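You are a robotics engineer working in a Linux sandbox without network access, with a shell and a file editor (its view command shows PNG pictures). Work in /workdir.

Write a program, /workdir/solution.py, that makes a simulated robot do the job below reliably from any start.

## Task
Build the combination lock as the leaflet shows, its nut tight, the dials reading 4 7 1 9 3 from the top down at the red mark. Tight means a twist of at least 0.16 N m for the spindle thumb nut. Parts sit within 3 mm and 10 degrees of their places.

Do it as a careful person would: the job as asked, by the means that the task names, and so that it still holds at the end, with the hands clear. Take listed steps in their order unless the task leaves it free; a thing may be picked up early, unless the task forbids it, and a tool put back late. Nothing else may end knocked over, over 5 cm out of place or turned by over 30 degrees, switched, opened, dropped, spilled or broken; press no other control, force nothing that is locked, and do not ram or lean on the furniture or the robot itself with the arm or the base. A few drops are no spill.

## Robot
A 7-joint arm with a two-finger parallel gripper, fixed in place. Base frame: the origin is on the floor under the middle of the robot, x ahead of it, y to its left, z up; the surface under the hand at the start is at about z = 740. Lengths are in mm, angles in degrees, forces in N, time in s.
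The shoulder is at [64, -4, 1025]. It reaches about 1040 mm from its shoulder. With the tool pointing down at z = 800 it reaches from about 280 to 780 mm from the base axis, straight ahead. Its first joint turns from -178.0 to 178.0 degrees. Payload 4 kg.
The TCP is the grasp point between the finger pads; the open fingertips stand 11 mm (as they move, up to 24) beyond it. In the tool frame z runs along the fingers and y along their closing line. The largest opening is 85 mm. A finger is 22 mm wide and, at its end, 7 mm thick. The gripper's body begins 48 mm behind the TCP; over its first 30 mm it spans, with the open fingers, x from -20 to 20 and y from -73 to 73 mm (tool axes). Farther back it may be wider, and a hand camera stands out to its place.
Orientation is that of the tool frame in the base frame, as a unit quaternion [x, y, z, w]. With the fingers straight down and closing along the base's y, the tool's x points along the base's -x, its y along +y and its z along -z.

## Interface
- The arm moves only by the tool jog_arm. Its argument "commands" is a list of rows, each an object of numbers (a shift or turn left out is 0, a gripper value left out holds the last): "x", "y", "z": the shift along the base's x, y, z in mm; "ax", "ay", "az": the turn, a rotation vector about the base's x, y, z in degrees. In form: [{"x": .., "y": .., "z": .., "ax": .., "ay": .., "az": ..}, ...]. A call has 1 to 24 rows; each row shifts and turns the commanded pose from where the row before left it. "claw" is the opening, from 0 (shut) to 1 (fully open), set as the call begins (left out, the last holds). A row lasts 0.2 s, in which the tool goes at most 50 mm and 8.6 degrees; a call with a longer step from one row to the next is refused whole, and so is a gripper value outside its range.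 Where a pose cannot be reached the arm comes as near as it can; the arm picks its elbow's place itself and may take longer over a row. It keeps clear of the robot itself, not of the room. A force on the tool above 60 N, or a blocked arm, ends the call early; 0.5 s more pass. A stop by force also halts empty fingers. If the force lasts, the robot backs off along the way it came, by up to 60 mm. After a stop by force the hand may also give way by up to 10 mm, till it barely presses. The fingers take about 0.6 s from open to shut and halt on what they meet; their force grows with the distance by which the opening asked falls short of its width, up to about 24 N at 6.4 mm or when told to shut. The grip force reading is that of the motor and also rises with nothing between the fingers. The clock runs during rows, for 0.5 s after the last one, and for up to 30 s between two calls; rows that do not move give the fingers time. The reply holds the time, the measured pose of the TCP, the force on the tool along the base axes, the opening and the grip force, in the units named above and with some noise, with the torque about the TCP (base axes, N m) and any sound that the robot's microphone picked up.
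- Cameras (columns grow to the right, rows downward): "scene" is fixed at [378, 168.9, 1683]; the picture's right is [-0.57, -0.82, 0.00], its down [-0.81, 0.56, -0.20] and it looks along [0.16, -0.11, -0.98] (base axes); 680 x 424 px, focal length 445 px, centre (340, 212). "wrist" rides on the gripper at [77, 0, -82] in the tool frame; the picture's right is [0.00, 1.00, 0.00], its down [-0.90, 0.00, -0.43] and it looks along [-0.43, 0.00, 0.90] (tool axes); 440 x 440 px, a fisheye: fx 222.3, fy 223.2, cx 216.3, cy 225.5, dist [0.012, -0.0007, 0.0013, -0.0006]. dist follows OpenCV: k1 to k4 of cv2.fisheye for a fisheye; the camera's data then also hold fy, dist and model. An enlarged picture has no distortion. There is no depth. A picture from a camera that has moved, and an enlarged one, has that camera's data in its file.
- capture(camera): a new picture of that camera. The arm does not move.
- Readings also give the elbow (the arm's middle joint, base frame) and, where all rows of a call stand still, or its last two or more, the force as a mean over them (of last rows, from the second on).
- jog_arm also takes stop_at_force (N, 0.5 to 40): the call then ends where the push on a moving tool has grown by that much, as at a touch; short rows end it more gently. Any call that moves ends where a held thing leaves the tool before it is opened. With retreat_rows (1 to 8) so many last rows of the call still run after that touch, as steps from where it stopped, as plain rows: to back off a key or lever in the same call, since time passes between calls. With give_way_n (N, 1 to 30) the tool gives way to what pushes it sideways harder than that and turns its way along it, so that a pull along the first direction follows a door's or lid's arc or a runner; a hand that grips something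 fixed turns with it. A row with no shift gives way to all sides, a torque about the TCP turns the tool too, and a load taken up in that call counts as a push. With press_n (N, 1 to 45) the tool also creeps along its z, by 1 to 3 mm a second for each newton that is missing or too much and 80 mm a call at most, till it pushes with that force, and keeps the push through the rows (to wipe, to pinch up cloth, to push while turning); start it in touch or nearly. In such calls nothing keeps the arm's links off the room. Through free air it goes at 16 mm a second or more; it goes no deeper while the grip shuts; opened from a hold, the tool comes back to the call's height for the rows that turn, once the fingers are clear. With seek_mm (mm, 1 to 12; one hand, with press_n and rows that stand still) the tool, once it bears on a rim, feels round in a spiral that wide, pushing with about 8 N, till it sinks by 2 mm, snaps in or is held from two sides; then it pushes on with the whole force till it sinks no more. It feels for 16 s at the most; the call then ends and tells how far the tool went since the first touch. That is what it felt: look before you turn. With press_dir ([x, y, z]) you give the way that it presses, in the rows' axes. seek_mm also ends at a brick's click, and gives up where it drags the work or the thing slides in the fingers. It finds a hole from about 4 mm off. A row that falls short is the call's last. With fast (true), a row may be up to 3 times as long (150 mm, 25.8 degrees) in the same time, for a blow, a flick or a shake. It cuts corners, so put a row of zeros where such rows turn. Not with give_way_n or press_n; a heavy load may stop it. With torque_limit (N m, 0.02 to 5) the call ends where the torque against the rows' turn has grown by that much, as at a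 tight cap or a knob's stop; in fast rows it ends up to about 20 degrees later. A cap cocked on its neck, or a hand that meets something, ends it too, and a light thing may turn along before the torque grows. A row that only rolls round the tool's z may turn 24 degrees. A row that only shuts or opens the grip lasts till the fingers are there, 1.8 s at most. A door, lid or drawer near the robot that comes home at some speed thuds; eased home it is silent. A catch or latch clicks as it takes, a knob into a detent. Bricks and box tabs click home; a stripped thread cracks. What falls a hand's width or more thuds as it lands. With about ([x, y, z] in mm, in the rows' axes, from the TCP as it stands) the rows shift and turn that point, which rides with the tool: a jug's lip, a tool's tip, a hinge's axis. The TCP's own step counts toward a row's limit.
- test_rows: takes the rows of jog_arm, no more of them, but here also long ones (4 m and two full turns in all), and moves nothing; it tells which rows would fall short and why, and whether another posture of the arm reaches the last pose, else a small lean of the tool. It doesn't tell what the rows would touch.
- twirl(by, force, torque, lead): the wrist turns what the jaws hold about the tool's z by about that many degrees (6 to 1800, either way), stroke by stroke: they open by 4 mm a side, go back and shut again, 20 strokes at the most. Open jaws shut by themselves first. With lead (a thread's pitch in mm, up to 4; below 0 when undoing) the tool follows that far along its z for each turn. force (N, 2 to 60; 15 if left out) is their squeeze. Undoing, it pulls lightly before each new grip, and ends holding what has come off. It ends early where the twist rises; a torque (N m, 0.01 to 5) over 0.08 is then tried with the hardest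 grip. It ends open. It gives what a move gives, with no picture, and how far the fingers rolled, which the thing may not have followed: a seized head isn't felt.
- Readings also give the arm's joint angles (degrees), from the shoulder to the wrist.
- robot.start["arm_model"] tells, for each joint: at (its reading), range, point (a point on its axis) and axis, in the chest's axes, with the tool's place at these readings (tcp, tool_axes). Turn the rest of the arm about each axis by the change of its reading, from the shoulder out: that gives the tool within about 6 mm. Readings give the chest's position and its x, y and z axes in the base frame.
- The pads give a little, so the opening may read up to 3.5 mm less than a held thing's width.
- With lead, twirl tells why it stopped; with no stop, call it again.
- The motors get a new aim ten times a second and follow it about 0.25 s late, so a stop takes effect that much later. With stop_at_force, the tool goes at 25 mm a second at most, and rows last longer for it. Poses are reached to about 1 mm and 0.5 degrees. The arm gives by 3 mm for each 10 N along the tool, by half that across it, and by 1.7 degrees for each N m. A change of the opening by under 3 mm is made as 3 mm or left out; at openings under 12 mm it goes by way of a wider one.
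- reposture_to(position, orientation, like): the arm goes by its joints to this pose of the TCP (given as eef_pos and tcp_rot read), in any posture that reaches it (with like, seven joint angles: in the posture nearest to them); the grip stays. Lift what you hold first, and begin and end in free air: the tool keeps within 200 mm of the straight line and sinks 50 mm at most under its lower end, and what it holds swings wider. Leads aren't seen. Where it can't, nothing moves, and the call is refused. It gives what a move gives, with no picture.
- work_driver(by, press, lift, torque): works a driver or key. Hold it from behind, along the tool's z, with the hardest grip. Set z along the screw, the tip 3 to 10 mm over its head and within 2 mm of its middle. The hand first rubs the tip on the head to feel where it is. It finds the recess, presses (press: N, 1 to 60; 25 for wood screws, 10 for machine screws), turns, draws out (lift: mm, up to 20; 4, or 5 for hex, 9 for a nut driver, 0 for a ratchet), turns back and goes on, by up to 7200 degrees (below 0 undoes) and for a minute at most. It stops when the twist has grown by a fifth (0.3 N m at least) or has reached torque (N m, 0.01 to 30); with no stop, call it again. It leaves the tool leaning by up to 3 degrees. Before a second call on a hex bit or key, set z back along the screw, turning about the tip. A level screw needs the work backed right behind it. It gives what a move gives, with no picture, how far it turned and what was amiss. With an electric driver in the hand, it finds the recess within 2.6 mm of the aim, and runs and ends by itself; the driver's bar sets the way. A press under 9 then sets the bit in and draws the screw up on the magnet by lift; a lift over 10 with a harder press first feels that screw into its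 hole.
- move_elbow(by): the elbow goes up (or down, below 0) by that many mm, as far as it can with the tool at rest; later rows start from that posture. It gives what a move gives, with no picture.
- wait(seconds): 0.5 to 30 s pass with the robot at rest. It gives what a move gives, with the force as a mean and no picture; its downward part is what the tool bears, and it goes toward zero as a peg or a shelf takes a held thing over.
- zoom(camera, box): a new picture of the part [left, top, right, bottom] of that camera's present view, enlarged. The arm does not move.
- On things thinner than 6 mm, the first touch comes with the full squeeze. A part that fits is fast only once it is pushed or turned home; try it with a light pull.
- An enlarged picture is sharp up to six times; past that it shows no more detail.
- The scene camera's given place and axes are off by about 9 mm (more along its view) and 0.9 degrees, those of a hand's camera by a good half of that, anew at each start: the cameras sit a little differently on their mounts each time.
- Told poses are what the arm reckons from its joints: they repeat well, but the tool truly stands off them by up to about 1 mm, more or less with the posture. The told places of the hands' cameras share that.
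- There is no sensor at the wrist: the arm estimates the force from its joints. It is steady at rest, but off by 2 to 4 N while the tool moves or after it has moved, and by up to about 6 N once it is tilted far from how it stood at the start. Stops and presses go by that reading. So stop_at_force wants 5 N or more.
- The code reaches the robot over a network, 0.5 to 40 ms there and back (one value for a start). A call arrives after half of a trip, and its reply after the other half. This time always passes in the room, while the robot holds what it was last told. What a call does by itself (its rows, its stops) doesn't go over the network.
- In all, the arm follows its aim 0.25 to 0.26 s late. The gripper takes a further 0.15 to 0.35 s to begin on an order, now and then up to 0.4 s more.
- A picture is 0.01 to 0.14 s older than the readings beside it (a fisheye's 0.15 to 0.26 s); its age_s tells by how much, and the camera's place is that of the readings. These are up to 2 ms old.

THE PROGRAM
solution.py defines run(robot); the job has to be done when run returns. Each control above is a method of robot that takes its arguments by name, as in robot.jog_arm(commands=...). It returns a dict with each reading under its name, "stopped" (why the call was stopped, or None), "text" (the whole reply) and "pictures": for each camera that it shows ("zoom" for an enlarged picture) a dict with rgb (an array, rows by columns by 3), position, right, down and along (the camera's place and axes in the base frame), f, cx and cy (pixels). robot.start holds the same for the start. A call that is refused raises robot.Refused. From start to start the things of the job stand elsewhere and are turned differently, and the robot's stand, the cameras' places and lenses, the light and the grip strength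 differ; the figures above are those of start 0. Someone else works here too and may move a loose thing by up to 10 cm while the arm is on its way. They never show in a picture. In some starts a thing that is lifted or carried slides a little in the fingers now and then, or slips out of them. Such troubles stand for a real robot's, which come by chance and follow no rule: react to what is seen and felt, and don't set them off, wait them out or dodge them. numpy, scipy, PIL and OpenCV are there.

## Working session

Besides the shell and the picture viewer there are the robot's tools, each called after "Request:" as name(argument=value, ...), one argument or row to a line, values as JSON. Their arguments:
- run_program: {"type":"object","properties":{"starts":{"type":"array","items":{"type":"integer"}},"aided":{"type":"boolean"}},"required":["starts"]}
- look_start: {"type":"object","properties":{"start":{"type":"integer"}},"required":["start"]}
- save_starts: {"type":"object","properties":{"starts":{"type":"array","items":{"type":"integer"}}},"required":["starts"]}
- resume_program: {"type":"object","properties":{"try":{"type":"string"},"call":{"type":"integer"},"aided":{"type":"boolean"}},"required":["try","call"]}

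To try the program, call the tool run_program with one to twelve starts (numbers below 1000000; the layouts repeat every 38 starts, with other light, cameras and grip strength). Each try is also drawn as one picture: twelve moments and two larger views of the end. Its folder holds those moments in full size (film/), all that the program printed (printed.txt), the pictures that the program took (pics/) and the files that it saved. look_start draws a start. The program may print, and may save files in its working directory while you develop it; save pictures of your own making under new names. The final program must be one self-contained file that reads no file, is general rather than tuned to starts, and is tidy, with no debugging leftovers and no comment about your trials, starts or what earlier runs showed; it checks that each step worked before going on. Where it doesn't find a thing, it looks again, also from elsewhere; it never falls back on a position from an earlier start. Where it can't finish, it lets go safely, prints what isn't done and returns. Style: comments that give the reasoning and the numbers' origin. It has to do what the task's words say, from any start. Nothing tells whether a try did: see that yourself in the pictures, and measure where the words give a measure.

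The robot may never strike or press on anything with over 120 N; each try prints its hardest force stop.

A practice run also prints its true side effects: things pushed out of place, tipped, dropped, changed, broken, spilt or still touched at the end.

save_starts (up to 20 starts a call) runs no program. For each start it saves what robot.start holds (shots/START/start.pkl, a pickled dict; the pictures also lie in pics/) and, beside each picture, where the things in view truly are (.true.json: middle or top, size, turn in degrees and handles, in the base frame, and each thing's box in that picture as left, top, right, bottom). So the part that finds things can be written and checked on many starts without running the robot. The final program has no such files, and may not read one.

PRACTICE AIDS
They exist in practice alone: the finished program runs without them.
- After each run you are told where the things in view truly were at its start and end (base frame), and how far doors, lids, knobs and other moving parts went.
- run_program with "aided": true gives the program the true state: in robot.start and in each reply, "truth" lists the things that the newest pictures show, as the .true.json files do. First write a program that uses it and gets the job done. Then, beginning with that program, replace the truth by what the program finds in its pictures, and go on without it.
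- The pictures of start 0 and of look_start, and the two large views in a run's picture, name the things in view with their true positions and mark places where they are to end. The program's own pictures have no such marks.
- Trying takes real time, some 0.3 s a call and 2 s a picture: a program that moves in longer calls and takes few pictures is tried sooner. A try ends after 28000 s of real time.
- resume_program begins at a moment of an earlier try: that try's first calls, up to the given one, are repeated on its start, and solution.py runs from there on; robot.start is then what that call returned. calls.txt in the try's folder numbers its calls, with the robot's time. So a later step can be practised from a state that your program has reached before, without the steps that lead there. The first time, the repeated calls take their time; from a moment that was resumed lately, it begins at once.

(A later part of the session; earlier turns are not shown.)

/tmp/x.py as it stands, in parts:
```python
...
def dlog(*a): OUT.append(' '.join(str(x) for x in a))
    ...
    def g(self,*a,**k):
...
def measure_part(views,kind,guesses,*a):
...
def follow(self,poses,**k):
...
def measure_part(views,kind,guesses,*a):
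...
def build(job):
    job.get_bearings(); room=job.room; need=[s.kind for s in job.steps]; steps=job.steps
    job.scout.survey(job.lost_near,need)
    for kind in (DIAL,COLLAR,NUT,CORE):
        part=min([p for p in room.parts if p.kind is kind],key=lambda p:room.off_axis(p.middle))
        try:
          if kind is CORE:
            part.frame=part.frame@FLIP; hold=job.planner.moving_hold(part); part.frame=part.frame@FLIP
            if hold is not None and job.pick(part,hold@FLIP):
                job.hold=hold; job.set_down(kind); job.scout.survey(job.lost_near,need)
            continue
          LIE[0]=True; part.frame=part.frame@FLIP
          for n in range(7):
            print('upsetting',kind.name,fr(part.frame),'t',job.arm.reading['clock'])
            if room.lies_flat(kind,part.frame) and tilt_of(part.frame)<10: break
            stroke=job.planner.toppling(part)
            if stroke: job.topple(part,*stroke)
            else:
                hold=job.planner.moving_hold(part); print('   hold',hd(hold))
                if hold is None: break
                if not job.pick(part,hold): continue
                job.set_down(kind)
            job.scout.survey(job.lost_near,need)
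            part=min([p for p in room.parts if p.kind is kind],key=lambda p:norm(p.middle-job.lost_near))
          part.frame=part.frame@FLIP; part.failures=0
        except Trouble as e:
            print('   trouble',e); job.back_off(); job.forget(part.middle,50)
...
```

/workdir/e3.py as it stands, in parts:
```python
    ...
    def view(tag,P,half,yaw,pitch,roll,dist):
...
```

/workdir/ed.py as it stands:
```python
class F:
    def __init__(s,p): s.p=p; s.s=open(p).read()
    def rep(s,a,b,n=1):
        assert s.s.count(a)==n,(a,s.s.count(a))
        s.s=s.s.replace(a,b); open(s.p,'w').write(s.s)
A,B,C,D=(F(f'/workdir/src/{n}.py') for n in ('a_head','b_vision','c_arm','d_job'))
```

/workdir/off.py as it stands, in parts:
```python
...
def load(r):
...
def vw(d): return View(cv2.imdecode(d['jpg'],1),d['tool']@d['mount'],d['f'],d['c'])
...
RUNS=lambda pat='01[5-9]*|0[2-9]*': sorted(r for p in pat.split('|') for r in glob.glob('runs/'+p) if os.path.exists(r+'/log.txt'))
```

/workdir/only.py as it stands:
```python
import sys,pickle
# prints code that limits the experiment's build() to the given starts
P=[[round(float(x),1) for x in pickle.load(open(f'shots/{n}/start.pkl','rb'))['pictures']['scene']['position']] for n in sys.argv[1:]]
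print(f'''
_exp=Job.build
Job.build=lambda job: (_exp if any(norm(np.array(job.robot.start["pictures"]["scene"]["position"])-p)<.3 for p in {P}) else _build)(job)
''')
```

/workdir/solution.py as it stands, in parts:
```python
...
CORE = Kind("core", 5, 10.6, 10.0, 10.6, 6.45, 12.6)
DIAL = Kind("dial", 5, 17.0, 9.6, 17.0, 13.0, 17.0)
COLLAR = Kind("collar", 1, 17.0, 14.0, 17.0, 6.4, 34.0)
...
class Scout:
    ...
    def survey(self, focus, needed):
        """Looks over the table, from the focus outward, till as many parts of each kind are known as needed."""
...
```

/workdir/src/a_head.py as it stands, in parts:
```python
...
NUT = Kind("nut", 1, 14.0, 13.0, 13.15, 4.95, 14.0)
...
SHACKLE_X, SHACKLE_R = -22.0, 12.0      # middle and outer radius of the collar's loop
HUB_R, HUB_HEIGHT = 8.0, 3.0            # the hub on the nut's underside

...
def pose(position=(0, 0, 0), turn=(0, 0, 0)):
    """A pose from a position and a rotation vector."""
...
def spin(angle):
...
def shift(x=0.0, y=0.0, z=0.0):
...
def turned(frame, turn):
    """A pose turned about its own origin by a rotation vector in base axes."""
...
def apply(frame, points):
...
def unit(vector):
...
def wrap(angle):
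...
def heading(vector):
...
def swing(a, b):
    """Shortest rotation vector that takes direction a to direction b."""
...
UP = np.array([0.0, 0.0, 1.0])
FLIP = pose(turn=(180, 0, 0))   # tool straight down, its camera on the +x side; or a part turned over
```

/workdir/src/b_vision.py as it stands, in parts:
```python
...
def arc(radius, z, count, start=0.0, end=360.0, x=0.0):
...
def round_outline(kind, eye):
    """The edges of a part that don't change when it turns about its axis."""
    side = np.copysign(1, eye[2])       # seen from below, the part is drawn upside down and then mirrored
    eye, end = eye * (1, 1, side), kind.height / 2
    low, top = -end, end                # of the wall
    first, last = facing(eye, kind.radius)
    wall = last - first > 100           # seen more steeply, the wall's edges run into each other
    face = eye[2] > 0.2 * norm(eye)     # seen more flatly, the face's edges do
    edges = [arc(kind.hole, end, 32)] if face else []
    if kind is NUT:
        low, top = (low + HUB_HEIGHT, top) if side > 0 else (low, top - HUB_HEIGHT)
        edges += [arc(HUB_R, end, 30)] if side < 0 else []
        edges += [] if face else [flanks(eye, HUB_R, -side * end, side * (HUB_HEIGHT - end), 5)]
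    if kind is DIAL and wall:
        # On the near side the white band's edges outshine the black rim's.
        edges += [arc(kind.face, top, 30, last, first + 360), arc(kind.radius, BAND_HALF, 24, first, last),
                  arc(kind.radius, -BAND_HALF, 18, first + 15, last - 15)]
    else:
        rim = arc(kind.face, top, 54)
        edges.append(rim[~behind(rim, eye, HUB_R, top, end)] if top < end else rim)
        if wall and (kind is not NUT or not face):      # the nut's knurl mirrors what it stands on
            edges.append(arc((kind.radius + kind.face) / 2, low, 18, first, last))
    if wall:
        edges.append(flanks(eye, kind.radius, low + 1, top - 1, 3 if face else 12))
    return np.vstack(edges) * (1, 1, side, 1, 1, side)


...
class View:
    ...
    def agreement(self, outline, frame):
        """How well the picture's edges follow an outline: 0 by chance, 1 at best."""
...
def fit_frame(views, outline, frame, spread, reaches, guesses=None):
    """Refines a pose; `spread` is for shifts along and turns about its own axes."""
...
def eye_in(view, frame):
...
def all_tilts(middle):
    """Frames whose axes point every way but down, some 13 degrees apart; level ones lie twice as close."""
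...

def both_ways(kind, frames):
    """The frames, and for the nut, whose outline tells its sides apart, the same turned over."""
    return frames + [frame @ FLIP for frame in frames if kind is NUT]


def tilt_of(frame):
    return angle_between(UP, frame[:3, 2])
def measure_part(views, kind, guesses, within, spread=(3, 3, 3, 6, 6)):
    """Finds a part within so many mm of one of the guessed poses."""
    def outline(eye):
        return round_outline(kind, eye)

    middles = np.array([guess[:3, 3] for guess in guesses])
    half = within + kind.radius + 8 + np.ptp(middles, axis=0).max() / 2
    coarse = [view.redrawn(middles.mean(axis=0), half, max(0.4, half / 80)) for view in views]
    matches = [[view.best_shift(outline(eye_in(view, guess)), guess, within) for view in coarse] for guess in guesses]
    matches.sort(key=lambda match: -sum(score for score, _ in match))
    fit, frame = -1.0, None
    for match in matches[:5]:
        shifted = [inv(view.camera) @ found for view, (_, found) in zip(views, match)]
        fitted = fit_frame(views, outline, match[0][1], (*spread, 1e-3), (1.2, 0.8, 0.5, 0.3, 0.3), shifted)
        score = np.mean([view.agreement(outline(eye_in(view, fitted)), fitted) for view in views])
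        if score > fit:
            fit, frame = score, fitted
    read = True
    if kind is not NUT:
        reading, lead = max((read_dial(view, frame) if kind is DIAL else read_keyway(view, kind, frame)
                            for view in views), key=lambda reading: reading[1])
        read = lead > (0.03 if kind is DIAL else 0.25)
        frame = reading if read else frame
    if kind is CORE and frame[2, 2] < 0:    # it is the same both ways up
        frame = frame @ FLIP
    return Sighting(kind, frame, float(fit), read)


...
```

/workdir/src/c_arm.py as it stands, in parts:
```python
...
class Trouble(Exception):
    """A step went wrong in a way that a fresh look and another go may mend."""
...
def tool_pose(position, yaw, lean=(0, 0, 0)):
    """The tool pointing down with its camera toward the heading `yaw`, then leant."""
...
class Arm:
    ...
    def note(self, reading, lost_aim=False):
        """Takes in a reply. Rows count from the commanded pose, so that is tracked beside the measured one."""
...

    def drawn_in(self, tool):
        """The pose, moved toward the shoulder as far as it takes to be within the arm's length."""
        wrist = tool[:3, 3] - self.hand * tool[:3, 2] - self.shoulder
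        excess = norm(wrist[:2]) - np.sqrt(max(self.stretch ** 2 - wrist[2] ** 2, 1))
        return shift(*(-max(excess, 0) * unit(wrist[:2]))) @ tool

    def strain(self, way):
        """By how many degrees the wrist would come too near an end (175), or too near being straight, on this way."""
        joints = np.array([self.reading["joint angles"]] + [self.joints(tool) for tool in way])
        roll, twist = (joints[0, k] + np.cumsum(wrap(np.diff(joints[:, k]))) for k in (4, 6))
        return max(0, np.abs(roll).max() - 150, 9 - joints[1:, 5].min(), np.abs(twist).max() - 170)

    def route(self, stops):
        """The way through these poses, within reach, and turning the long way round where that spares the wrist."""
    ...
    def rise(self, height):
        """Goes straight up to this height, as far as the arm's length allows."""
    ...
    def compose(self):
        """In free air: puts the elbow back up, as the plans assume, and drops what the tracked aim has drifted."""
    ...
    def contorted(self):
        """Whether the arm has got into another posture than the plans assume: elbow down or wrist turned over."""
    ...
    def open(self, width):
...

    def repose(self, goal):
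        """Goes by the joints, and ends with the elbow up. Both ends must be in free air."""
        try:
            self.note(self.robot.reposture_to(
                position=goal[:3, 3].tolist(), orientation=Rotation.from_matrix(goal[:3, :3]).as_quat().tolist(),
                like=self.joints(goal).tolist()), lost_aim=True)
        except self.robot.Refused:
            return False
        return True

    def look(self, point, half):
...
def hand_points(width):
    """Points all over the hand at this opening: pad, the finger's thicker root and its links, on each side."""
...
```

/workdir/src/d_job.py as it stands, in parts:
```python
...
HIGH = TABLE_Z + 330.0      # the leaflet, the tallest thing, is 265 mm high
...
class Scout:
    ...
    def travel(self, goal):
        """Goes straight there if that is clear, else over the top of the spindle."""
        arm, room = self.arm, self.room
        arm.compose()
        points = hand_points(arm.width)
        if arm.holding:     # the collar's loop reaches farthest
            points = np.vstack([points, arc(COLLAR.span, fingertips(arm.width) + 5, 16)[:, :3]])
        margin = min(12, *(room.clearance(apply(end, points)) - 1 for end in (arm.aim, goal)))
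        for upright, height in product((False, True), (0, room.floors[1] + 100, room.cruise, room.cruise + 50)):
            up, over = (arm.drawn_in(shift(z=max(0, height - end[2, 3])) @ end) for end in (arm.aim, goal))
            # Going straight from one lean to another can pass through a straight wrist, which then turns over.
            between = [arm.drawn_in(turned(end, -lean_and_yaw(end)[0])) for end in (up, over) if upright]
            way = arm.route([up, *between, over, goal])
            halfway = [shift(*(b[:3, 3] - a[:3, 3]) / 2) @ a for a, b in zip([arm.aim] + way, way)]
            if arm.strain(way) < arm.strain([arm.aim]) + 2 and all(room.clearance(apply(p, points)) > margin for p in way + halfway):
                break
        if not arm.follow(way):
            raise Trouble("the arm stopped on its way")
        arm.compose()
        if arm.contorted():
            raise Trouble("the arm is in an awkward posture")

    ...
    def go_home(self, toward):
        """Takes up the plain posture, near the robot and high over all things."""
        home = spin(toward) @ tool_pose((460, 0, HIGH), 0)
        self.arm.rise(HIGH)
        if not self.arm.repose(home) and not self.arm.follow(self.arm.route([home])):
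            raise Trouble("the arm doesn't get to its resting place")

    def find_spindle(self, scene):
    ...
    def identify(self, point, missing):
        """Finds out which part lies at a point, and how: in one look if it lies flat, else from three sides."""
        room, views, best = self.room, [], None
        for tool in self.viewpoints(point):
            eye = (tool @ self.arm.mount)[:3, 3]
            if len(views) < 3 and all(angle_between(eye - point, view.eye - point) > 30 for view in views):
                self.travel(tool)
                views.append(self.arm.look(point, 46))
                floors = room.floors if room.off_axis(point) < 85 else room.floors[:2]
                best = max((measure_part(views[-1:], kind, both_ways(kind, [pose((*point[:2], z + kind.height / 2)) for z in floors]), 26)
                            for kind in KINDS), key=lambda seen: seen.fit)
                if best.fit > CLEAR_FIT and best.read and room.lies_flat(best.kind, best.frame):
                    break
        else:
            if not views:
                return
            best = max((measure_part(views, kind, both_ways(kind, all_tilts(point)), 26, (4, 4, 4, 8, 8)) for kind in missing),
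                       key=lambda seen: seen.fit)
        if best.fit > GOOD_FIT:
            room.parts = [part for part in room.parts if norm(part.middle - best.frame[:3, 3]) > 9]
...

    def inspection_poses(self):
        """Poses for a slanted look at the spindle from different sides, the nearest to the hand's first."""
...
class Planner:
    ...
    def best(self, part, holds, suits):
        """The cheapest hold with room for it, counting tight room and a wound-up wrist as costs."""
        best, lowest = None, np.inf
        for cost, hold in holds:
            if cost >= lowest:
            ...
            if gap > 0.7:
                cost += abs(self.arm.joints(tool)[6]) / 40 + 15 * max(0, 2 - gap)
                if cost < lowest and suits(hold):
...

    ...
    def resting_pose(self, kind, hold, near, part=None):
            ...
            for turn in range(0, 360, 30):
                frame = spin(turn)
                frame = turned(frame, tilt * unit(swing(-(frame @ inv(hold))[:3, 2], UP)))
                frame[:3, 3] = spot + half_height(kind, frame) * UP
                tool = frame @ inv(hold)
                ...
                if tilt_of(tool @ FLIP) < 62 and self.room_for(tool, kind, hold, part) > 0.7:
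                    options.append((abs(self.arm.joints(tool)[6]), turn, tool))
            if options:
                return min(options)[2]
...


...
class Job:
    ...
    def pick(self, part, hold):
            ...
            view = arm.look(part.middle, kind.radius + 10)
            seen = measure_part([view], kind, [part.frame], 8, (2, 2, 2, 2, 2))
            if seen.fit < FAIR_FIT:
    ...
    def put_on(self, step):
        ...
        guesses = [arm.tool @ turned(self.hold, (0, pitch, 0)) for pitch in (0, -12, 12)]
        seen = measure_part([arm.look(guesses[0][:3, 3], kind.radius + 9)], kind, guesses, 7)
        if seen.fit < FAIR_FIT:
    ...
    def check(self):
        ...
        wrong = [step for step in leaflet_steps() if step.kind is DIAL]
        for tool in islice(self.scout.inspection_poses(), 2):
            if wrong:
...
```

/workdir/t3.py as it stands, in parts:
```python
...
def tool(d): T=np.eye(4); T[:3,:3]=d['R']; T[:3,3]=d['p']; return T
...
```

View /tmp/a.png

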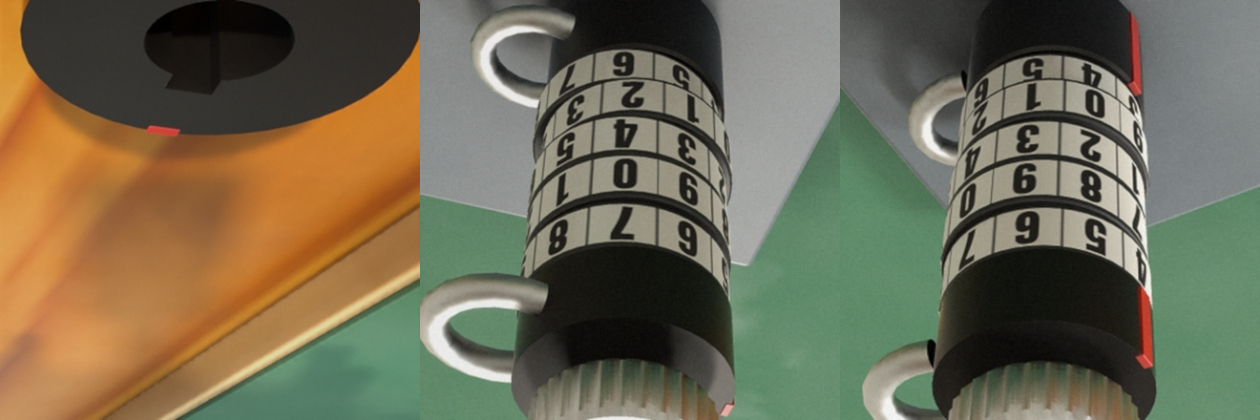

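```bash
cd /workdir && python - <<'E'
exec(open('ed.py').read())
A.rep("HUB_R, HUB_HEIGHT = 8.0, 3.0            # the hub on the nut's underside","HUB_R, HUB_HOLE, HUB_HEIGHT = 8.35, 4.4, 3.0    # the hub on the nut's underside")
B.rep('''    edges = [arc(kind.hole, end, 32)] if face else []
''','''    edges = [arc(HUB_HOLE if kind is NUT and side < 0 else kind.hole, end, 32)] if face else []
''')
C.rep('''    def drawn_in(self, tool):''','''    def unease(self, tool):
        """A cost for a pose within reach: a wound-up wrist, and above all a nearly straight one, which may turn over."""
        roll, bend, twist = self.joints(tool)[4:]
        return abs(twist) / 40 + max(0, 45 - bend) / 2 + max(0, abs(roll) - 75) / 4

    def drawn_in(self, tool):''')
C.rep('''        """By how many degrees the wrist would come too near an end (175), or too near being straight, on this way."""
        joints = np.array([self.reading["joint angles"]] + [self.joints(tool) for tool in way])
        roll, twist = (joints[0, k] + np.cumsum(wrap(np.diff(joints[:, k]))) for k in (4, 6))
        return max(0, np.abs(roll).max() - 150, 9 - joints[1:, 5].min(), np.abs(twist).max() - 170)
''','''        """By how many degrees the wrist would, on this way, come too near an end (175) or needlessly near being straight."""
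        joints = np.array([self.reading["joint angles"]] + [self.joints(tool) for tool in way])
        roll, twist = (joints[0, k] + np.cumsum(wrap(np.diff(joints[:, k]))) for k in (4, 6))
        return max(0, np.abs(roll).max() - 150, np.abs(twist).max() - max(170, abs(joints[0, 6])),
                   min(30, joints[1, 5], joints[-1, 5]) - joints[1:, 5].min())
''')
C.rep('''    def repose(self, goal):
        """Goes by the joints, and ends with the elbow up. Both ends must be in free air."""
        try:
            self.note(self.robot.reposture_to(
                position=goal[:3, 3].tolist(), orientation=Rotation.from_matrix(goal[:3, :3]).as_quat().tolist(),
                like=self.joints(goal).tolist()), lost_aim=True)
        except self.robot.Refused:
            return False
        return True
''','''    def repose(self, goal, like=None):
        """Goes by the joints, to the planned posture unless told another. Both ends must be in free air."""
        try:
            self.note(self.robot.reposture_to(
                position=goal[:3, 3].tolist(), orientation=Rotation.from_matrix(goal[:3, :3]).as_quat().tolist(),
                like=(self.joints(goal) if like is None else like).tolist()), lost_aim=True)
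        except self.robot.Refused:
            return False
        return True

    def untwist(self):
        """Turns a wrist that has gone over back again; only while it is straight does that not swing the tool about."""
        wrist = apply(self.tool, (0, 0, -self.hand))
        straight = pose(wrist, swing(self.tool[:3, 2], wrist - self.reading["elbow"])) @ shift(*-wrist) @ self.tool
        self.repose(straight, np.multiply(self.reading["joint angles"], (1, 1, 1, 1, 1, 0, 1)))
        self.repose(straight, self.joints(straight) * (1, 1, 1, 1, 0, 1, 0) + (0, 0, 0, 0, 0, 0, wrap(self.joints(straight)[[4, 6]].sum())))
''')
D.rep('''        arm, room = self.arm, self.room
        arm.compose()
        points = hand_points(arm.width)
''','''        arm, room = self.arm, self.room
        arm.compose()
        if arm.contorted():
            self.go_home(heading(arm.tool[:3, 3]))
        points = hand_points(arm.width)
''')
D.rep('''            if arm.strain(way) < arm.strain([arm.aim]) + 2 and all(''','''            if arm.strain(way) < 3 and all(''')
D.rep('''        arm.compose()
        if arm.contorted():
            raise Trouble("the arm is in an awkward posture")
''','''        arm.compose()
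''')
D.rep('''        home = spin(toward) @ tool_pose((460, 0, HIGH), 0)
        self.arm.rise(HIGH)
        if not self.arm.repose(home) and not self.arm.follow(self.arm.route([home])):
            raise Trouble("the arm doesn't get to its resting place")
''','''        arm, home = self.arm, spin(toward) @ tool_pose((460, 0, HIGH), 0)
        arm.rise(HIGH)
        if not arm.repose(home):
            arm.follow(arm.route([home]))
        if arm.contorted():
            arm.untwist()
            if not arm.repose(home):
                raise Trouble("the arm doesn't get to its resting place")
''')
D.rep("cost += abs(self.arm.joints(tool)[6]) / 40 + 15 * max(0, 2 - gap)","cost += self.arm.unease(tool) + 15 * max(0, 2 - gap)")
D.rep('''        """The cheapest hold with room for it, counting tight room and a wound-up wrist as costs."""''','''        """The cheapest hold with room for it, counting tight room and an uneasy wrist as costs."""''')
D.rep('''                frame = spin(turn)
                frame = turned(frame, tilt * unit(swing(-(frame @ inv(hold))[:3, 2], UP)))
''','''                tool = spin(turn) @ inv(hold)       # it is tilted about the closing line, to bring the hand up
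                frame = turned(spin(turn), tilt * tool[:3, 1] * np.copysign(1, swing(-tool[:3, 2], UP) @ tool[:3, 1]))
''')
D.rep('''                    options.append((abs(self.arm.joints(tool)[6]), turn, tool))
''','''                    # An upturned part is laid so that the hand can take it leaning across the arm, which it does best.
                    lengthwise = abs(frame[:3, 0] @ unit(spot - self.arm.shoulder)) * (tilt == 180)
                    options.append((self.arm.unease(tool) + 20 * lengthwise, turn, tool))
''')
D.rep("seen = measure_part([view], kind, [part.frame], 8, (2, 2, 2, 2, 2))","seen = measure_part([view], kind, both_ways(kind, [part.frame]), 8, (2, 2, 2, 2, 2))")
D.rep("kind.radius + 9)], kind, guesses, 7)","kind.radius + 9)], kind, both_ways(kind, guesses), 7)")
D.rep("islice(self.scout.inspection_poses(), 2):","islice(self.scout.inspection_poses(), 5):      # a dial may hide part of the one under it")
E
cat > t18.py <<'E'
exec(open('off.py').read())
cv2.setNumThreads(1)
from multiprocessing import Pool
def job(r):
    D=load(r); out=[]
    for i,d in enumerate(D[:-1]):
        for c in d['calls']:
            if c['kind']=='nut' and c['fit']>.5 and d['tag']!='inspect' or (r.endswith('021_start11') and i==51):
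                V=[vw(D[k]) for k in c['views']]
                G=c['guesses'] if isinstance(c['guesses'],list) else all_tilts(d['P'])
                G=[g if g[2,2]>-.01 else g@FLIP for g in G]
                a=measure_part(V,NUT,G,*c['args']); b=measure_part(V,NUT,[g@FLIP for g in G],*c['args']); m=measure_part(V,NUT,both_ways(NUT,G),*c['args'])
                out.append(f"{r[5:]} {c['views']} {d['tag']} old {c['fit']:.2f} up {a.fit:.2f} down {b.fit:.2f} both {m.fit:.2f} tilt {tilt_of(m.frame):.0f} ax {heading(m.frame[:3,2]):.0f} {m.frame[:3,3].round()}")
    return out
with Pool(2) as p:
    for o in p.map(job,RUNS('018*|021*')):
        for l in o: print(l)
E
python t18.py | awk '{u=0;d=0; for(i=1;i<=NF;i++){if($i=="up")u=$(i+1); if($i=="down")d=$(i+1)}; n++; if (u-d<0.25) print} END{print n}'
```

```text
018_start1 [11] identify old 0.51 up 0.52 down 0.49 both 0.52 tilt 4 ax 75 [590. 368. 747.]
018_start1 [12] identify old 0.58 up 0.60 down 0.56 both 0.60 tilt 5 ax -155 [740. 202. 755.]
018_start1 [15] identify old 0.59 up 0.61 down 0.52 both 0.61 tilt 4 ax 65 [588. 298. 747.]
018_start1 [19] identify old 0.52 up 0.52 down 0.39 both 0.52 tilt 1 ax -13 [542.  44. 756.]
018_start1 [22] identify old 0.56 up 0.55 down 0.31 both 0.55 tilt 1 ax -17 [679.  60. 754.]
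018_start1 [23] identify old 0.55 up 0.54 down 0.30 both 0.54 tilt 1 ax -71 [776.  -5. 755.]
018_start1 [26] identify old 0.79 up 0.79 down 0.55 both 0.79 tilt 0 ax -151 [429. 120. 748.]
018_start1 [27] identify old 0.52 up 0.52 down 0.36 both 0.52 tilt 1 ax -40 [536. -15. 754.]
018_start10 [10] identify old 0.53 up 0.53 down 0.46 both 0.53 tilt 4 ax 11 [539. 468. 747.]
018_start10 [13] identify old 0.64 up 0.64 down 0.52 both 0.64 tilt 2 ax 54 [707. 348. 745.]
018_start10 [18] identify old 0.55 up 0.55 down 0.36 both 0.55 tilt 0 ax -15 [622.  86. 755.]
018_start10 [19] identify old 0.58 up 0.57 down 0.36 both 0.57 tilt 0 ax -9 [648. 148. 755.]
018_start10 [28] identify old 0.55 up 0.56 down 0.34 both 0.56 tilt 1 ax -63 [718. 152. 755.]
018_start10 [42] identify old 0.55 up 0.55 down 0.37 both 0.55 tilt 0 ax -34 [534. 158. 755.]
018_start11 [12] identify old 0.54 up 0.53 down 0.60 both 0.60 tilt 166 ax 13 [596. 366. 742.]
018_start11 [13] identify old 0.70 up 0.70 down 0.55 both 0.70 tilt 6 ax 37 [588. 457. 755.]
018_start11 [14] identify old 0.52 up 0.54 down 0.49 both 0.54 tilt 2 ax 1 [772. 286. 750.]
018_start11 [20] identify old 0.60 up 0.60 down 0.41 both 0.60 tilt 1 ax -106 [670.  16. 754.]
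018_start11 [21] identify old 0.57 up 0.57 down 0.41 both 0.57 tilt 1 ax -60 [701.  99. 754.]
018_start11 [24] identify old 0.57 up 0.57 down 0.42 both 0.57 tilt 1 ax -111 [530. 109. 755.]
018_start11 [25] identify old 0.56 up 0.55 down 0.38 both 0.55 tilt 1 ax -57 [543.  42. 753.]
018_start11 [28] identify old 0.60 up 0.60 down 0.43 both 0.60 tilt 1 ax -25 [767.  62. 755.]
018_start15 [32] identify old 0.53 up 0.54 down 0.35 both 0.54 tilt 1 ax -82 [572.  70. 754.]
018_start15 [44] identify old 0.53 up 0.53 down 0.42 both 0.53 tilt 1 ax -47 [559. 361. 753.]
018_start15 [66] identify old 0.51 up 0.51 down 0.29 both 0.51 tilt 1 ax -94 [557.  91. 753.]
018_start19 [13] identify old 0.55 up 0.55 down 0.43 both 0.55 tilt 5 ax -134 [705. 204. 753.]
018_start19 [32] identify old 0.53 up 0.53 down 0.30 both 0.53 tilt 1 ax -37 [482.  11. 754.]
018_start2 [10] identify old 0.56 up 0.56 down 0.52 both 0.56 tilt 6 ax 123 [790. 355. 744.]
018_start2 [13] identify old 0.57 up 0.57 down 0.56 both 0.57 tilt 5 ax 114 [742. 131. 745.]
018_start2 [23] identify old 0.51 up 0.51 down 0.39 both 0.51 tilt 1 ax -67 [464. -77. 742.]
018_start2 [97] identify old 0.55 up 0.55 down 0.50 both 0.55 tilt 5 ax 15 [668. 277. 745.]
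018_start3 [11] identify old 0.53 up 0.53 down 0.49 both 0.53 tilt 7 ax 139 [688. 402. 745.]
018_start3 [12] identify old 0.51 up 0.51 down 0.53 both 0.53 tilt 169 ax -104 [675. 323. 747.]
018_start3 [15] identify old 0.56 up 0.55 down 0.52 both 0.55 tilt 6 ax 19 [537. 348. 745.]
018_start3 [24] identify old 0.50 up 0.51 down 0.36 both 0.51 tilt 1 ax -49 [610.  89. 753.]
018_start3 [25] identify old 0.55 up 0.56 down 0.38 both 0.56 tilt 1 ax -32 [704.  51. 753.]
018_start3 [26] identify old 0.58 up 0.58 down 0.40 both 0.58 tilt 2 ax -37 [610.  20. 753.]
018_start3 [29] identify old 0.54 up 0.54 down 0.39 both 0.54 tilt 1 ax -32 [515.  68. 753.]
018_start3 [30] identify old 0.56 up 0.55 down 0.37 both 0.55 tilt 1 ax -65 [515.  68. 754.]
018_start3 [51] identify old 0.55 up 0.56 down 0.53 both 0.56 tilt 7 ax 137 [688. 400. 745.]
018_start4 [11] identify old 0.59 up 0.58 down 0.49 both 0.58 tilt 5 ax 30 [629. 334. 746.]
018_start4 [12] identify old 0.53 up 0.52 down 0.54 both 0.54 tilt 166 ax -114 [635. 406. 745.]
018_start4 [16] identify old 0.55 up 0.57 down 0.50 both 0.57 tilt 4 ax 17 [588. 348. 747.]
018_start4 [21] identify old 0.82 up 0.83 down 0.59 both 0.83 tilt 1 ax -171 [477. 152. 749.]
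018_start4 [26] identify old 0.58 up 0.58 down 0.34 both 0.58 tilt 1 ax -95 [764.  33. 756.]
018_start4 [32] identify old 0.56 up 0.56 down 0.40 both 0.56 tilt 1 ax -56 [627.  26. 756.]
018_start5 [10] identify old 0.50 up 0.51 down 0.49 both 0.51 tilt 4 ax -5 [538. 369. 746.]
018_start5 [11] identify old 0.57 up 0.58 down 0.51 both 0.58 tilt 3 ax 121 [667. 384. 748.]
018_start5 [13] identify old 0.59 up 0.58 down 0.55 both 0.58 tilt 6 ax 26 [711. 205. 755.]
018_start5 [21] identify old 0.59 up 0.59 down 0.50 both 0.59 tilt 3 ax 12 [538. 300. 746.]
018_start5 [30] identify old 0.59 up 0.58 down 0.42 both 0.58 tilt 1 ax -85 [524. -13. 754.]
018_start5 [60] identify old 0.55 up 0.55 down 0.41 both 0.55 tilt 1 ax -74 [606.  72. 754.]
018_start6 [17] identify old 0.55 up 0.55 down 0.44 both 0.55 tilt 7 ax 24 [536. 249. 746.]
018_start6 [20] identify old 0.58 up 0.58 down 0.33 both 0.58 tilt 1 ax -77 [649.  15. 754.]
018_start6 [22] identify old 0.50 up 0.50 down 0.29 both 0.50 tilt 1 ax -56 [474. -91. 754.]
018_start6 [27] identify old 0.50 up 0.50 down 0.37 both 0.50 tilt 1 ax -51 [609. -79. 754.]
018_start6 [31] identify old 0.54 up 0.55 down 0.41 both 0.55 tilt 1 ax -30 [540.  -9. 754.]
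018_start6 [58] identify old 0.53 up 0.54 down 0.51 both 0.54 tilt 13 ax -115 [649. 256. 746.]
018_start8 [18] identify old 0.62 up 0.63 down 0.45 both 0.63 tilt 1 ax -74 [589.  -9. 754.]
018_start8 [21] identify old 0.54 up 0.54 down 0.30 both 0.54 tilt 1 ax -110 [471. -14. 755.]
018_start8 [25] identify old 0.53 up 0.53 down 0.30 both 0.53 tilt 1 ax -38 [709. -92. 754.]
018_start8 [30] identify old 0.57 up 0.57 down 0.32 both 0.57 tilt 1 ax -81 [498. -94. 755.]
018_start9 [11] identify old 0.52 up 0.50 down 0.49 both 0.50 tilt 11 ax -18 [645. 367. 747.]
018_start9 [15] identify old 0.61 up 0.60 down 0.52 both 0.60 tilt 4 ax 14 [538. 349. 747.]
018_start9 [21] identify old 0.56 up 0.56 down 0.36 both 0.56 tilt 1 ax -64 [680.  55. 753.]
018_start9 [25] identify old 0.52 up 0.53 down 0.35 both 0.53 tilt 1 ax -63 [610.  20. 753.]
021_start0 [10] identify old 0.66 up 0.66 down 0.49 both 0.66 tilt 4 ax 25 [655. 261. 747.]
021_start0 [11] identify old 0.55 up 0.55 down 0.56 both 0.56 tilt 168 ax 169 [543. 290. 747.]
021_start0 [15] identify old 0.62 up 0.62 down 0.52 both 0.62 tilt 4 ax 33 [538. 248. 747.]
021_start0 [18] identify old 0.59 up 0.59 down 0.35 both 0.59 tilt 2 ax -34 [603. -96. 754.]
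021_start0 [19] identify old 0.58 up 0.58 down 0.41 both 0.58 tilt 1 ax -77 [591.  14. 754.]
021_start0 [20] identify old 0.60 up 0.60 down 0.38 both 0.60 tilt 1 ax -36 [678. -95. 754.]
021_start0 [24] identify old 0.56 up 0.56 down 0.36 both 0.56 tilt 1 ax -92 [415.  39. 743.]
021_start0 [25] identify old 0.54 up 0.54 down 0.37 both 0.54 tilt 1 ax -59 [ 537. -106.  754.]
021_start0 [31] identify old 0.50 up 0.50 down 0.36 both 0.50 tilt 1 ax -38 [603. -39. 754.]
021_start0 [40, 41, 42] identify old 0.63 up 0.61 down 0.59 both 0.61 tilt 90 ax 123 [505. 343. 764.]
021_start0 [44] identify old 0.62 up 0.59 down 0.84 both 0.84 tilt 179 ax -168 [493. 361. 758.]
021_start0 [45] identify old 0.74 up 0.72 down 0.79 both 0.79 tilt 180 ax 134 [493. 359. 758.]
021_start0 [70] identify old 0.55 up 0.55 down 0.57 both 0.57 tilt 167 ax 170 [544. 290. 746.]
021_start0 [78] identify old 0.54 up 0.54 down 0.48 both 0.51 tilt 1 ax 145 [692.   1. 754.]
021_start0 [110] identify old 0.50 up 0.42 down 0.51 both 0.51 tilt 171 ax 159 [565. -15. 735.]
021_start11 [10] identify old 0.62 up 0.62 down 0.58 both 0.62 tilt 9 ax -42 [594. 458. 755.]
021_start11 [11] identify old 0.56 up 0.56 down 0.50 both 0.56 tilt 4 ax -14 [588. 368. 746.]
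021_start11 [12] identify old 0.54 up 0.54 down 0.54 both 0.54 tilt 3 ax 83 [661. 304. 748.]
021_start11 [17] identify old 0.55 up 0.55 down 0.41 both 0.55 tilt 1 ax -93 [530. 110. 755.]
021_start11 [19] identify old 0.61 up 0.61 down 0.52 both 0.61 tilt 2 ax -59 [770. 283. 747.]
021_start11 [20] identify old 0.55 up 0.55 down 0.44 both 0.55 tilt 0 ax -33 [669.  15. 754.]
021_start11 [21] identify old 0.59 up 0.59 down 0.42 both 0.59 tilt 1 ax -90 [670.  16. 755.]
021_start11 [22] identify old 0.56 up 0.56 down 0.38 both 0.56 tilt 1 ax -90 [701. 100. 755.]
021_start11 [23] identify old 0.58 up 0.58 down 0.40 both 0.58 tilt 0 ax -92 [767.  62. 755.]
021_start11 [26] identify old 0.54 up 0.54 down 0.39 both 0.54 tilt 1 ax -96 [544.  42. 755.]
021_start11 [44, 45, 46] identify old 0.78 up 0.77 down 0.77 both 0.77 tilt 90 ax 115 [566. 314. 765.]
021_start11 [48] identify old 0.70 up 0.63 down 0.87 both 0.87 tilt 180 ax -162 [558. 332. 758.]
021_start11 [49] identify old 0.75 up 0.75 down 0.80 both 0.79 tilt 179 ax 122 [558. 331. 758.]
021_start11 [50] identify old 0.57 up 0.57 down 0.76 both 0.76 tilt 180 ax -110 [558. 332. 758.]
021_start11 [48, 49, 50] identify old 0.65 up 0.65 down 0.81 both 0.65 tilt 1 ax -46 [558. 332. 755.]
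021_start11 [51] pick old 0.31 up 0.31 down 0.78 both 0.78 tilt 180 ax 86 [558. 331. 758.]
021_start11 [53] identify old 0.70 up 0.64 down 0.89 both 0.89 tilt 179 ax -158 [558. 332. 758.]
021_start11 [54] identify old 0.74 up 0.74 down 0.81 both 0.80 tilt 179 ax 125 [558. 332. 758.]
021_start11 [55] identify old 0.60 up 0.60 down 0.62 both 0.62 tilt 166 ax 79 [588. 373. 746.]
021_start11 [56] identify old 0.72 up 0.72 down 0.61 both 0.72 tilt 2 ax -83 [662. 308. 746.]
021_start11 [106] pick old 0.67 up 0.67 down 0.86 both 0.86 tilt 180 ax -137 [558. 332. 758.]
021_start11 [107] put_on old 0.60 up 0.60 down 0.90 both 0.90 tilt 179 ax 98 [660. 221. 899.]
021_start12 [11] identify old 0.52 up 0.52 down 0.43 both 0.52 tilt 3 ax 25 [579. 267. 747.]
021_start12 [13] identify old 0.51 up 0.51 down 0.41 both 0.51 tilt 15 ax -58 [686. 233. 754.]
021_start12 [16] identify old 0.53 up 0.53 down 0.34 both 0.53 tilt 1 ax -53 [610. -10. 753.]
021_start12 [17] identify old 0.58 up 0.58 down 0.36 both 0.58 tilt 2 ax -39 [578. -94. 753.]
021_start12 [21] identify old 0.55 up 0.55 down 0.43 both 0.55 tilt 4 ax 151 [543. 253. 756.]
021_start12 [24] identify old 0.52 up 0.52 down 0.34 both 0.52 tilt 1 ax -116 [376. -50. 744.]
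021_start12 [25] identify old 0.55 up 0.55 down 0.36 both 0.55 tilt 1 ax -45 [494. -81. 753.]
021_start13 [10] identify old 0.55 up 0.55 down 0.57 both 0.57 tilt 169 ax -128 [537. 420. 749.]
021_start13 [14] identify old 0.68 up 0.68 down 0.56 both 0.68 tilt 0 ax 149 [664.  21. 752.]
021_start13 [16] identify old 0.51 up 0.51 down 0.36 both 0.51 tilt 1 ax -69 [636. 114. 754.]
021_start13 [17] identify old 0.65 up 0.65 down 0.55 both 0.65 tilt 5 ax 59 [699.  93. 747.]
021_start13 [24] identify old 0.60 up 0.47 down 0.53 both 0.53 tilt 178 ax 174 [550.  38. 756.]
021_start13 [32] identify old 0.52 up 0.52 down 0.37 both 0.52 tilt 1 ax -72 [653.  63. 754.]
021_start13 [48, 49, 50] identify old 0.71 up 0.71 down 0.71 both 0.71 tilt 90 ax -111 [596.  86. 765.]
021_start13 [52] identify old 0.76 up 0.76 down 0.81 both 0.80 tilt 179 ax 159 [590.  68. 758.]
021_start13 [53] identify old 0.81 up 0.81 down 0.81 both 0.81 tilt 8 ax 128 [587.  72. 749.]
021_start13 [54] identify old 0.67 up 0.67 down 0.77 both 0.77 tilt 180 ax -106 [589.  68. 758.]
021_start13 [52, 53, 54] identify old 0.67 up 0.67 down 0.80 both 0.67 tilt 1 ax 0 [590.  68. 754.]
021_start13 [63] identify old 0.74 up 0.74 down 0.81 both 0.81 tilt 180 ax 148 [590.  68. 758.]
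021_start13 [89] identify old 0.55 up 0.55 down 0.45 both 0.55 tilt 8 ax 7 [592. 369. 753.]
021_start13 [105] pick old 0.64 up 0.46 down 0.86 both 0.86 tilt 180 ax -62 [590.  68. 758.]
021_start14 [10] identify old 0.57 up 0.51 down 0.50 both 0.50 tilt 178 ax -176 [658. 333. 755.]
021_start14 [12] identify old 0.51 up 0.51 down 0.50 both 0.51 tilt 2 ax -60 [578. 210. 757.]
021_start14 [13] identify old 0.53 up 0.45 down 0.59 both 0.45 tilt 4 ax 28 [685. 162. 746.]
021_start14 [16] identify old 0.54 up 0.54 down 0.31 both 0.32 tilt 5 ax 143 [611. -11. 745.]
021_start14 [17] identify old 0.51 up 0.51 down 0.33 both 0.51 tilt 1 ax -42 [731. -45. 753.]
021_start14 [21] identify old 0.60 up 0.60 down 0.52 both 0.60 tilt 4 ax 53 [537. 250. 746.]
021_start14 [24] identify old 0.54 up 0.54 down 0.33 both 0.54 tilt 1 ax -36 [ 527. -110.  752.]
021_start14 [26] identify old 0.55 up 0.55 down 0.32 both 0.55 tilt 1 ax -53 [512. -52. 754.]
021_start14 [47] identify old 0.50 up 0.50 down 0.45 both 0.50 tilt 5 ax 26 [485. 376. 746.]
021_start16 [11] identify old 0.52 up 0.52 down 0.59 both 0.52 tilt 6 ax 36 [538. 448. 746.]
021_start16 [20] identify old 0.52 up 0.52 down 0.33 both 0.52 tilt 1 ax -52 [610. 120. 753.]
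021_start17 [10] identify old 0.63 up 0.55 down 0.63 both 0.63 tilt 168 ax -180 [545. 392. 748.]
021_start17 [11] identify old 0.52 up 0.51 down 0.54 both 0.54 tilt 167 ax -164 [683. 310. 746.]
021_start17 [12] identify old 0.54 up 0.54 down 0.43 both 0.54 tilt 1 ax -8 [671.  98. 753.]
021_start17 [13] identify old 0.64 up 0.64 down 0.59 both 0.64 tilt 5 ax 22 [537. 349. 746.]
021_start17 [20] identify old 0.53 up 0.53 down 0.35 both 0.53 tilt 1 ax -66 [610.  91. 754.]
021_start17 [24] identify old 0.50 up 0.50 down 0.32 both 0.50 tilt 1 ax -122 [404.  83. 743.]
021_start17 [37] identify old 0.61 up 0.61 down 0.40 both 0.61 tilt 2 ax -117 [326. 115. 742.]
021_start17 [47] identify old 0.57 up 0.57 down 0.33 both 0.57 tilt 2 ax -40 [602. 360. 754.]
021_start17 [68] identify old 0.52 up 0.52 down 0.38 both 0.52 tilt 1 ax -102 [403.  82. 742.]
021_start17 [83] identify old 0.82 up 0.82 down 0.59 both 0.82 tilt 1 ax -37 [502. 170. 757.]
021_start19 [22] identify old 0.57 up 0.57 down 0.49 both 0.57 tilt 1 ax -32 [536. 249. 746.]
021_start19 [28] identify old 0.52 up 0.52 down 0.29 both 0.52 tilt 1 ax -29 [497. -95. 754.]
021_start53 [10] identify old 0.55 up 0.54 down 0.56 both 0.56 tilt 169 ax -99 [588. 468. 748.]
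021_start53 [11] identify old 0.55 up 0.55 down 0.56 both 0.56 tilt 166 ax -28 [661. 447. 745.]
021_start53 [12] identify old 0.63 up 0.63 down 0.53 both 0.63 tilt 1 ax 148 [637. 367. 752.]
021_start53 [14] identify old 0.66 up 0.66 down 0.61 both 0.66 tilt 9 ax 117 [776. 433. 743.]
021_start53 [23] identify old 0.53 up 0.53 down 0.35 both 0.53 tilt 1 ax -70 [651. 159. 754.]
021_start53 [29] identify old 0.55 up 0.55 down 0.42 both 0.55 tilt 1 ax -45 [573.  70. 755.]
021_start53 [65] identify old 0.55 up 0.55 down 0.40 both 0.55 tilt 1 ax -62 [559.  91. 754.]
021_start6 [11] identify old 0.58 up 0.48 down 0.57 both 0.57 tilt 166 ax 159 [716. 303. 746.]
021_start6 [13] identify old 0.57 up 0.57 down 0.38 both 0.57 tilt 0 ax -1 [650.  15. 755.]
021_start6 [15] identify old 0.52 up 0.52 down 0.35 both 0.52 tilt 1 ax -47 [610. -79. 754.]
021_start6 [21] identify old 0.58 up 0.58 down 0.43 both 0.58 tilt 6 ax 18 [536. 249. 746.]
021_start6 [26] identify old 0.54 up 0.54 down 0.35 both 0.54 tilt 1 ax -38 [473. -91. 753.]
021_start6 [40] identify old 0.59 up 0.59 down 0.46 both 0.51 tilt 15 ax -19 [779. 186. 751.]
021_start7 [10] identify old 0.58 up 0.54 down 0.58 both 0.58 tilt 166 ax 94 [644. 411. 746.]
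021_start7 [11] identify old 0.66 up 0.66 down 0.65 both 0.66 tilt 2 ax -177 [695. 326. 754.]
021_start7 [12] identify old 0.52 up 0.52 down 0.53 both 0.53 tilt 172 ax 66 [640. 349. 754.]
021_start7 [13] identify old 0.55 up 0.53 down 0.57 both 0.57 tilt 167 ax 141 [840. 326. 747.]
021_start7 [15] identify old 0.58 up 0.58 down 0.54 both 0.58 tilt 8 ax 86 [844. 272. 748.]
021_start7 [17] identify old 0.54 up 0.54 down 0.33 both 0.54 tilt 1 ax -26 [709. 107. 754.]
021_start7 [18] identify old 0.55 up 0.55 down 0.41 both 0.55 tilt 1 ax -67 [768.  94. 754.]
021_start7 [26] identify old 0.54 up 0.54 down 0.33 both 0.54 tilt 1 ax -85 [487. 108. 743.]
021_start7 [27] identify old 0.54 up 0.54 down 0.35 both 0.54 tilt 1 ax -157 [563.  26. 754.]
021_start7 [37, 38, 39] identify old 0.73 up 0.74 down 0.74 both 0.74 tilt 90 ax -81 [611. 131. 765.]
021_start7 [47] identify old 0.75 up 0.70 down 0.81 both 0.81 tilt 179 ax 152 [613. 111. 758.]
021_start7 [73] identify old 0.57 up 0.57 down 0.61 both 0.61 tilt 163 ax 134 [603. 314. 741.]
021_start7 [81] identify old 0.53 up 0.49 down 0.56 both 0.56 tilt 169 ax -133 [627.   5. 749.]
021_start7 [99] pick old 0.65 up 0.47 down 0.90 both 0.90 tilt 180 ax -41 [612. 112. 757.]
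021_start7 [100, 101, 102] identify old 0.76 up 0.75 down 0.74 both 0.75 tilt 90 ax 98 [606. 128. 765.]
021_start8 [15] identify old 0.58 up 0.58 down 0.40 both 0.58 tilt 1 ax -33 [589. -10. 754.]
021_start8 [22] identify old 0.53 up 0.53 down 0.49 both 0.53 tilt 2 ax 2 [538. 249. 747.]
021_start8 [24] identify old 0.57 up 0.57 down 0.35 both 0.57 tilt 2 ax -20 [497. -93. 753.]
272
```

```bash
cd /workdir && python - <<'E'
exec(open('ed.py').read())
B.rep('''

def both_ways(kind, frames):
    """The frames, and for the nut, whose outline tells its sides apart, the same turned over."""
    return frames + [frame @ FLIP for frame in frames if kind is NUT]
''','')
B.rep('''    half = within + kind.radius + 8''','''    half = within + kind.radius + 8''')
B.rep('''    fit, frame = -1.0, None
    for match in matches[:5]:
        shifted = [inv(view.camera) @ found for view, (_, found) in zip(views, match)]
        fitted = fit_frame(views, outline, match[0][1], (*spread, 1e-3), (1.2, 0.8, 0.5, 0.3, 0.3), shifted)
        score = np.mean([view.agreement(outline(eye_in(view, fitted)), fitted) for view in views])
        if score > fit:
            fit, frame = score, fitted
    read = True
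    if kind is not NUT:
''','''    fit, frame = max((refined([found for _, found in match]) for match in matches[:5]), key=lambda result: result[0])
    read = True
    if kind is NUT:     # with the knurl in the same place, the hub may be on its other side
        over = frame @ shift(z=HUB_HEIGHT) @ FLIP
        fit, frame = max((fit, frame), refined([over] * len(views)), key=lambda result: result[0])
    else:
''')
B.rep('''        return round_outline(kind, eye)

''','''        return round_outline(kind, eye)

    def refined(starts):
        fitted = fit_frame(views, outline, starts[0], (*spread, 1e-3), (1.2, 0.8, 0.5, 0.3, 0.3),
                           [inv(view.camera) @ start for view, start in zip(views, starts)])
        return np.mean([view.agreement(outline(eye_in(view, fitted)), fitted) for view in views]), fitted

''')
D.rep("both_ways(kind, [part.frame])","[part.frame]")
D.rep("both_ways(kind, guesses)","guesses")
D.rep('''both_ways(kind, [pose((*point[:2], z + kind.height / 2)) for z in floors]), 26)''','''[pose((*point[:2], z + kind.height / 2)) for z in floors], 26)''')
D.rep('both_ways(kind, all_tilts(point))','all_tilts(point)')
E
cat > t18.py <<'E'
exec(open('off.py').read())
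cv2.setNumThreads(1)
from multiprocessing import Pool
def job(r):
    D=load(r); out=[]
    for i,d in enumerate(D[:-1]):
        for c in d['calls']:
            best=max(d['calls'],key=lambda c:c['fit'])
            if c['kind']=='nut' and (d['tag']!='identify' or best['kind']=='nut' and c['fit']>.55):
                V=[vw(D[k]) for k in c['views']]
                G=c['guesses'] if isinstance(c['guesses'],list) else all_tilts(d['P'])
                if d['tag']=='identify' and len(G)<40: G=[g for g in G if g[2,2]>0]
                m=measure_part(V,NUT,G,*c['args'])
                out.append((r[5:],c['views'],d['tag'],round(c['fit'],2),round(tilt_of(c['frame'])),round(m.fit,2),round(tilt_of(m.frame)),round(heading(m.frame[:3,2])),m.frame[:3,3].round().tolist()))
    return out
with Pool(2) as p: O=sum(p.map(job,RUNS('018*|02[01]*')),[])
pickle.dump(O,open('/tmp/O.pkl','wb'))
for t in ('identify','pick','put_on','inspect'):
    o=[x for x in O if x[2]==t]; print(t,len(o),'flipped',sum(x[6]>100 for x in o),'mean',np.mean([x[5] for x in o]))
for x in O:
    if x[6]>30 and not (x[0]=='021_start11' and x[2]=='inspect'): print(x)
print([ (x[5],x[6]) for x in O if x[0]=='021_start11' and x[2]=='inspect'][:20])
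E
python t18.py
```

```text
identify 50 flipped 8 mean 0.8204
pick 35 flipped 3 mean 0.8385714285714286
put_on 22 flipped 1 mean 0.8518181818181819
inspect 152 flipped 28 mean 0.7086842105263158
('021_start0', [40, 41, 42], 'identify', 0.63, 90, 0.61, 90, 123, [505.0, 343.0, 764.0])
('021_start0', [44], 'identify', 0.62, 177, 0.84, 179, -169, [493.0, 361.0, 758.0])
('021_start0', [45], 'identify', 0.74, 180, 0.78, 180, 137, [493.0, 359.0, 758.0])
('021_start11', [44, 45, 46], 'identify', 0.78, 90, 0.77, 90, 115, [566.0, 314.0, 765.0])
('021_start11', [48], 'identify', 0.7, 179, 0.87, 180, -161, [558.0, 332.0, 758.0])
('021_start11', [50], 'identify', 0.57, 0, 0.76, 180, -122, [558.0, 332.0, 758.0])
('021_start11', [48, 49, 50], 'identify', 0.65, 1, 0.81, 179, 141, [558.0, 332.0, 758.0])
('021_start11', [53], 'identify', 0.7, 178, 0.89, 180, -165, [558.0, 332.0, 758.0])
('021_start11', [54], 'identify', 0.74, 1, 0.8, 179, 125, [558.0, 332.0, 758.0])
('021_start11', [106], 'pick', 0.67, 0, 0.86, 180, -136, [558.0, 332.0, 758.0])
('021_start11', [107], 'put_on', 0.6, 0, 0.89, 179, 98, [660.0, 221.0, 899.0])
('021_start13', [48, 49, 50], 'identify', 0.71, 90, 0.71, 90, -111, [596.0, 86.0, 765.0])
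('021_start13', [52, 53, 54], 'identify', 0.67, 1, 0.8, 179, -172, [590.0, 68.0, 757.0])
('021_start13', [105], 'pick', 0.64, 180, 0.86, 180, -62, [590.0, 68.0, 758.0])
('021_start7', [37, 38, 39], 'identify', 0.73, 90, 0.74, 90, -81, [611.0, 131.0, 765.0])
('021_start7', [99], 'pick', 0.65, 180, 0.9, 180, -41, [612.0, 112.0, 757.0])
('021_start7', [100, 101, 102], 'identify', 0.76, 90, 0.75, 90, 98, [606.0, 128.0, 765.0])
[(0.8, 179), (0.31, 5), (0.29, 5), (0.83, 180), (0.82, 179), (0.28, 4), (0.29, 5), (0.83, 180), (0.79, 179), (0.81, 180), (0.26, 5), (0.82, 178), (0.31, 5), (0.74, 179), (0.3, 5), (0.28, 5), (0.8, 180), (0.71, 180), (0.75, 180), (0.32, 5)]
```

```bash
cd /workdir && python - <<'E'
s=open('e14.py').read()
s=s.replace('''    job.scout.survey(job.lost_near,need)
    for kind in (DIAL,COLLAR,NUT,CORE):''','''    arm=job.arm; job.scout.go_home(15); home=arm.tool
    wrist = apply(arm.tool, (0, 0, -arm.hand))
    straight = pose(wrist, swing(arm.tool[:3, 2], wrist - arm.reading["elbow"])) @ shift(*-wrist) @ arm.tool
    q=np.array(arm.reading['joint angles'])
    for g,l in ((straight,q*(1,1,1,1,1,0,1)),(straight,np.r_[q[:4],165,-2,-165]),(home,np.r_[q[:2],45,q[3],168,-81,-168])):
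        print(arm.repose(g,l),arm.reading['joint angles'])
    job.scout.go_home(15); print('untwisted',arm.reading['joint angles'],arm.reading['clock'])
    job.scout.survey(job.lost_near,need)
    for kind in (DIAL,COLLAR,NUT,CORE):''').replace("print('upsetting'","dlog('upsetting'").replace("print('   hold'","dlog('   hold'")
open('e14.py','w').write(s)
E
python t8.py | grep -n "M\|FAIL"; python t16.py | grep -v " core "; (cat devrun.py e14.py; python only.py 0 7 11 13 2 9) > /tmp/x.py; sh mk.sh /tmp/x.py; python -c "exec(open('solution.py').read())"
```

```text
7:6 1.2 -0 -0 -0 -0 -10 -0 -0 -0 M-45[778. 194. 745.] 10 -0 -0
8:7 0.5 -0 -0 -0 -0 -0 -0 M-20[843. 275. 756.] -0 M-38[839. 323. 756.] 10 -0 -0
16:15 0.8 -0 -0 -0 -10 -10 -0 -0 -0 M-30[772. 436. 756.] -0 M-0[480. 312. 747.] -0
19:18 1.4 -0 -0 -0 -0 -10 10 -10 -0 -0 -0 M10[450. 326. 750.] M-30[453. 189. 753.]
20:19 1.0 -0 -0 -0 -0 -0 10 -10 -0 -0 10 M10[433. 161. 747.] -0
0 collar [512. 197. 758.] flip 90 topple side 1.0 lean 0 0.1s
0 collar [512. 197. 758.] flip 90 topple side 1.0 lean 0 0.1s
0 nut [375. 157. 746.] flip 90 topple side 1.0 lean 0 0.7s
7 collar [527. 297. 747.] flip 180 topple side -1.0 lean 0 0.3s
7 collar [527. 297. 747.] flip 90 topple side -1.0 lean 0 0.1s
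7 nut [605. 170. 757.] flip 90 topple side 1.0 lean 0 0.9s
11 collar [522. 331. 758.] flip 90 topple side 1.0 lean 0 0.2s
11 collar [522. 331. 758.] flip 180 topple side 1.0 lean 0 0.4s
11 nut [423. 276. 746.] flip 90 topple side 1.0 lean 0 0.5s
13 collar [488. 222. 758.] flip 180 topple side 1.0 lean 0 1.1s
13 collar [488. 222. 758.] flip 180 topple side -1.0 lean 0 0.4s
13 nut [492. 170. 757.] flip 90 topple side 1.0 lean 0 0.5s
15 collar [480. 312. 747.] flip 180 topple side 1.0 lean 0 0.2s
15 collar [480. 312. 747.] flip 90 topple side 1.0 lean 0 0.2s
15 nut [568. 238. 757.] flip 90 topple side 1.0 lean 0 0.6s
```

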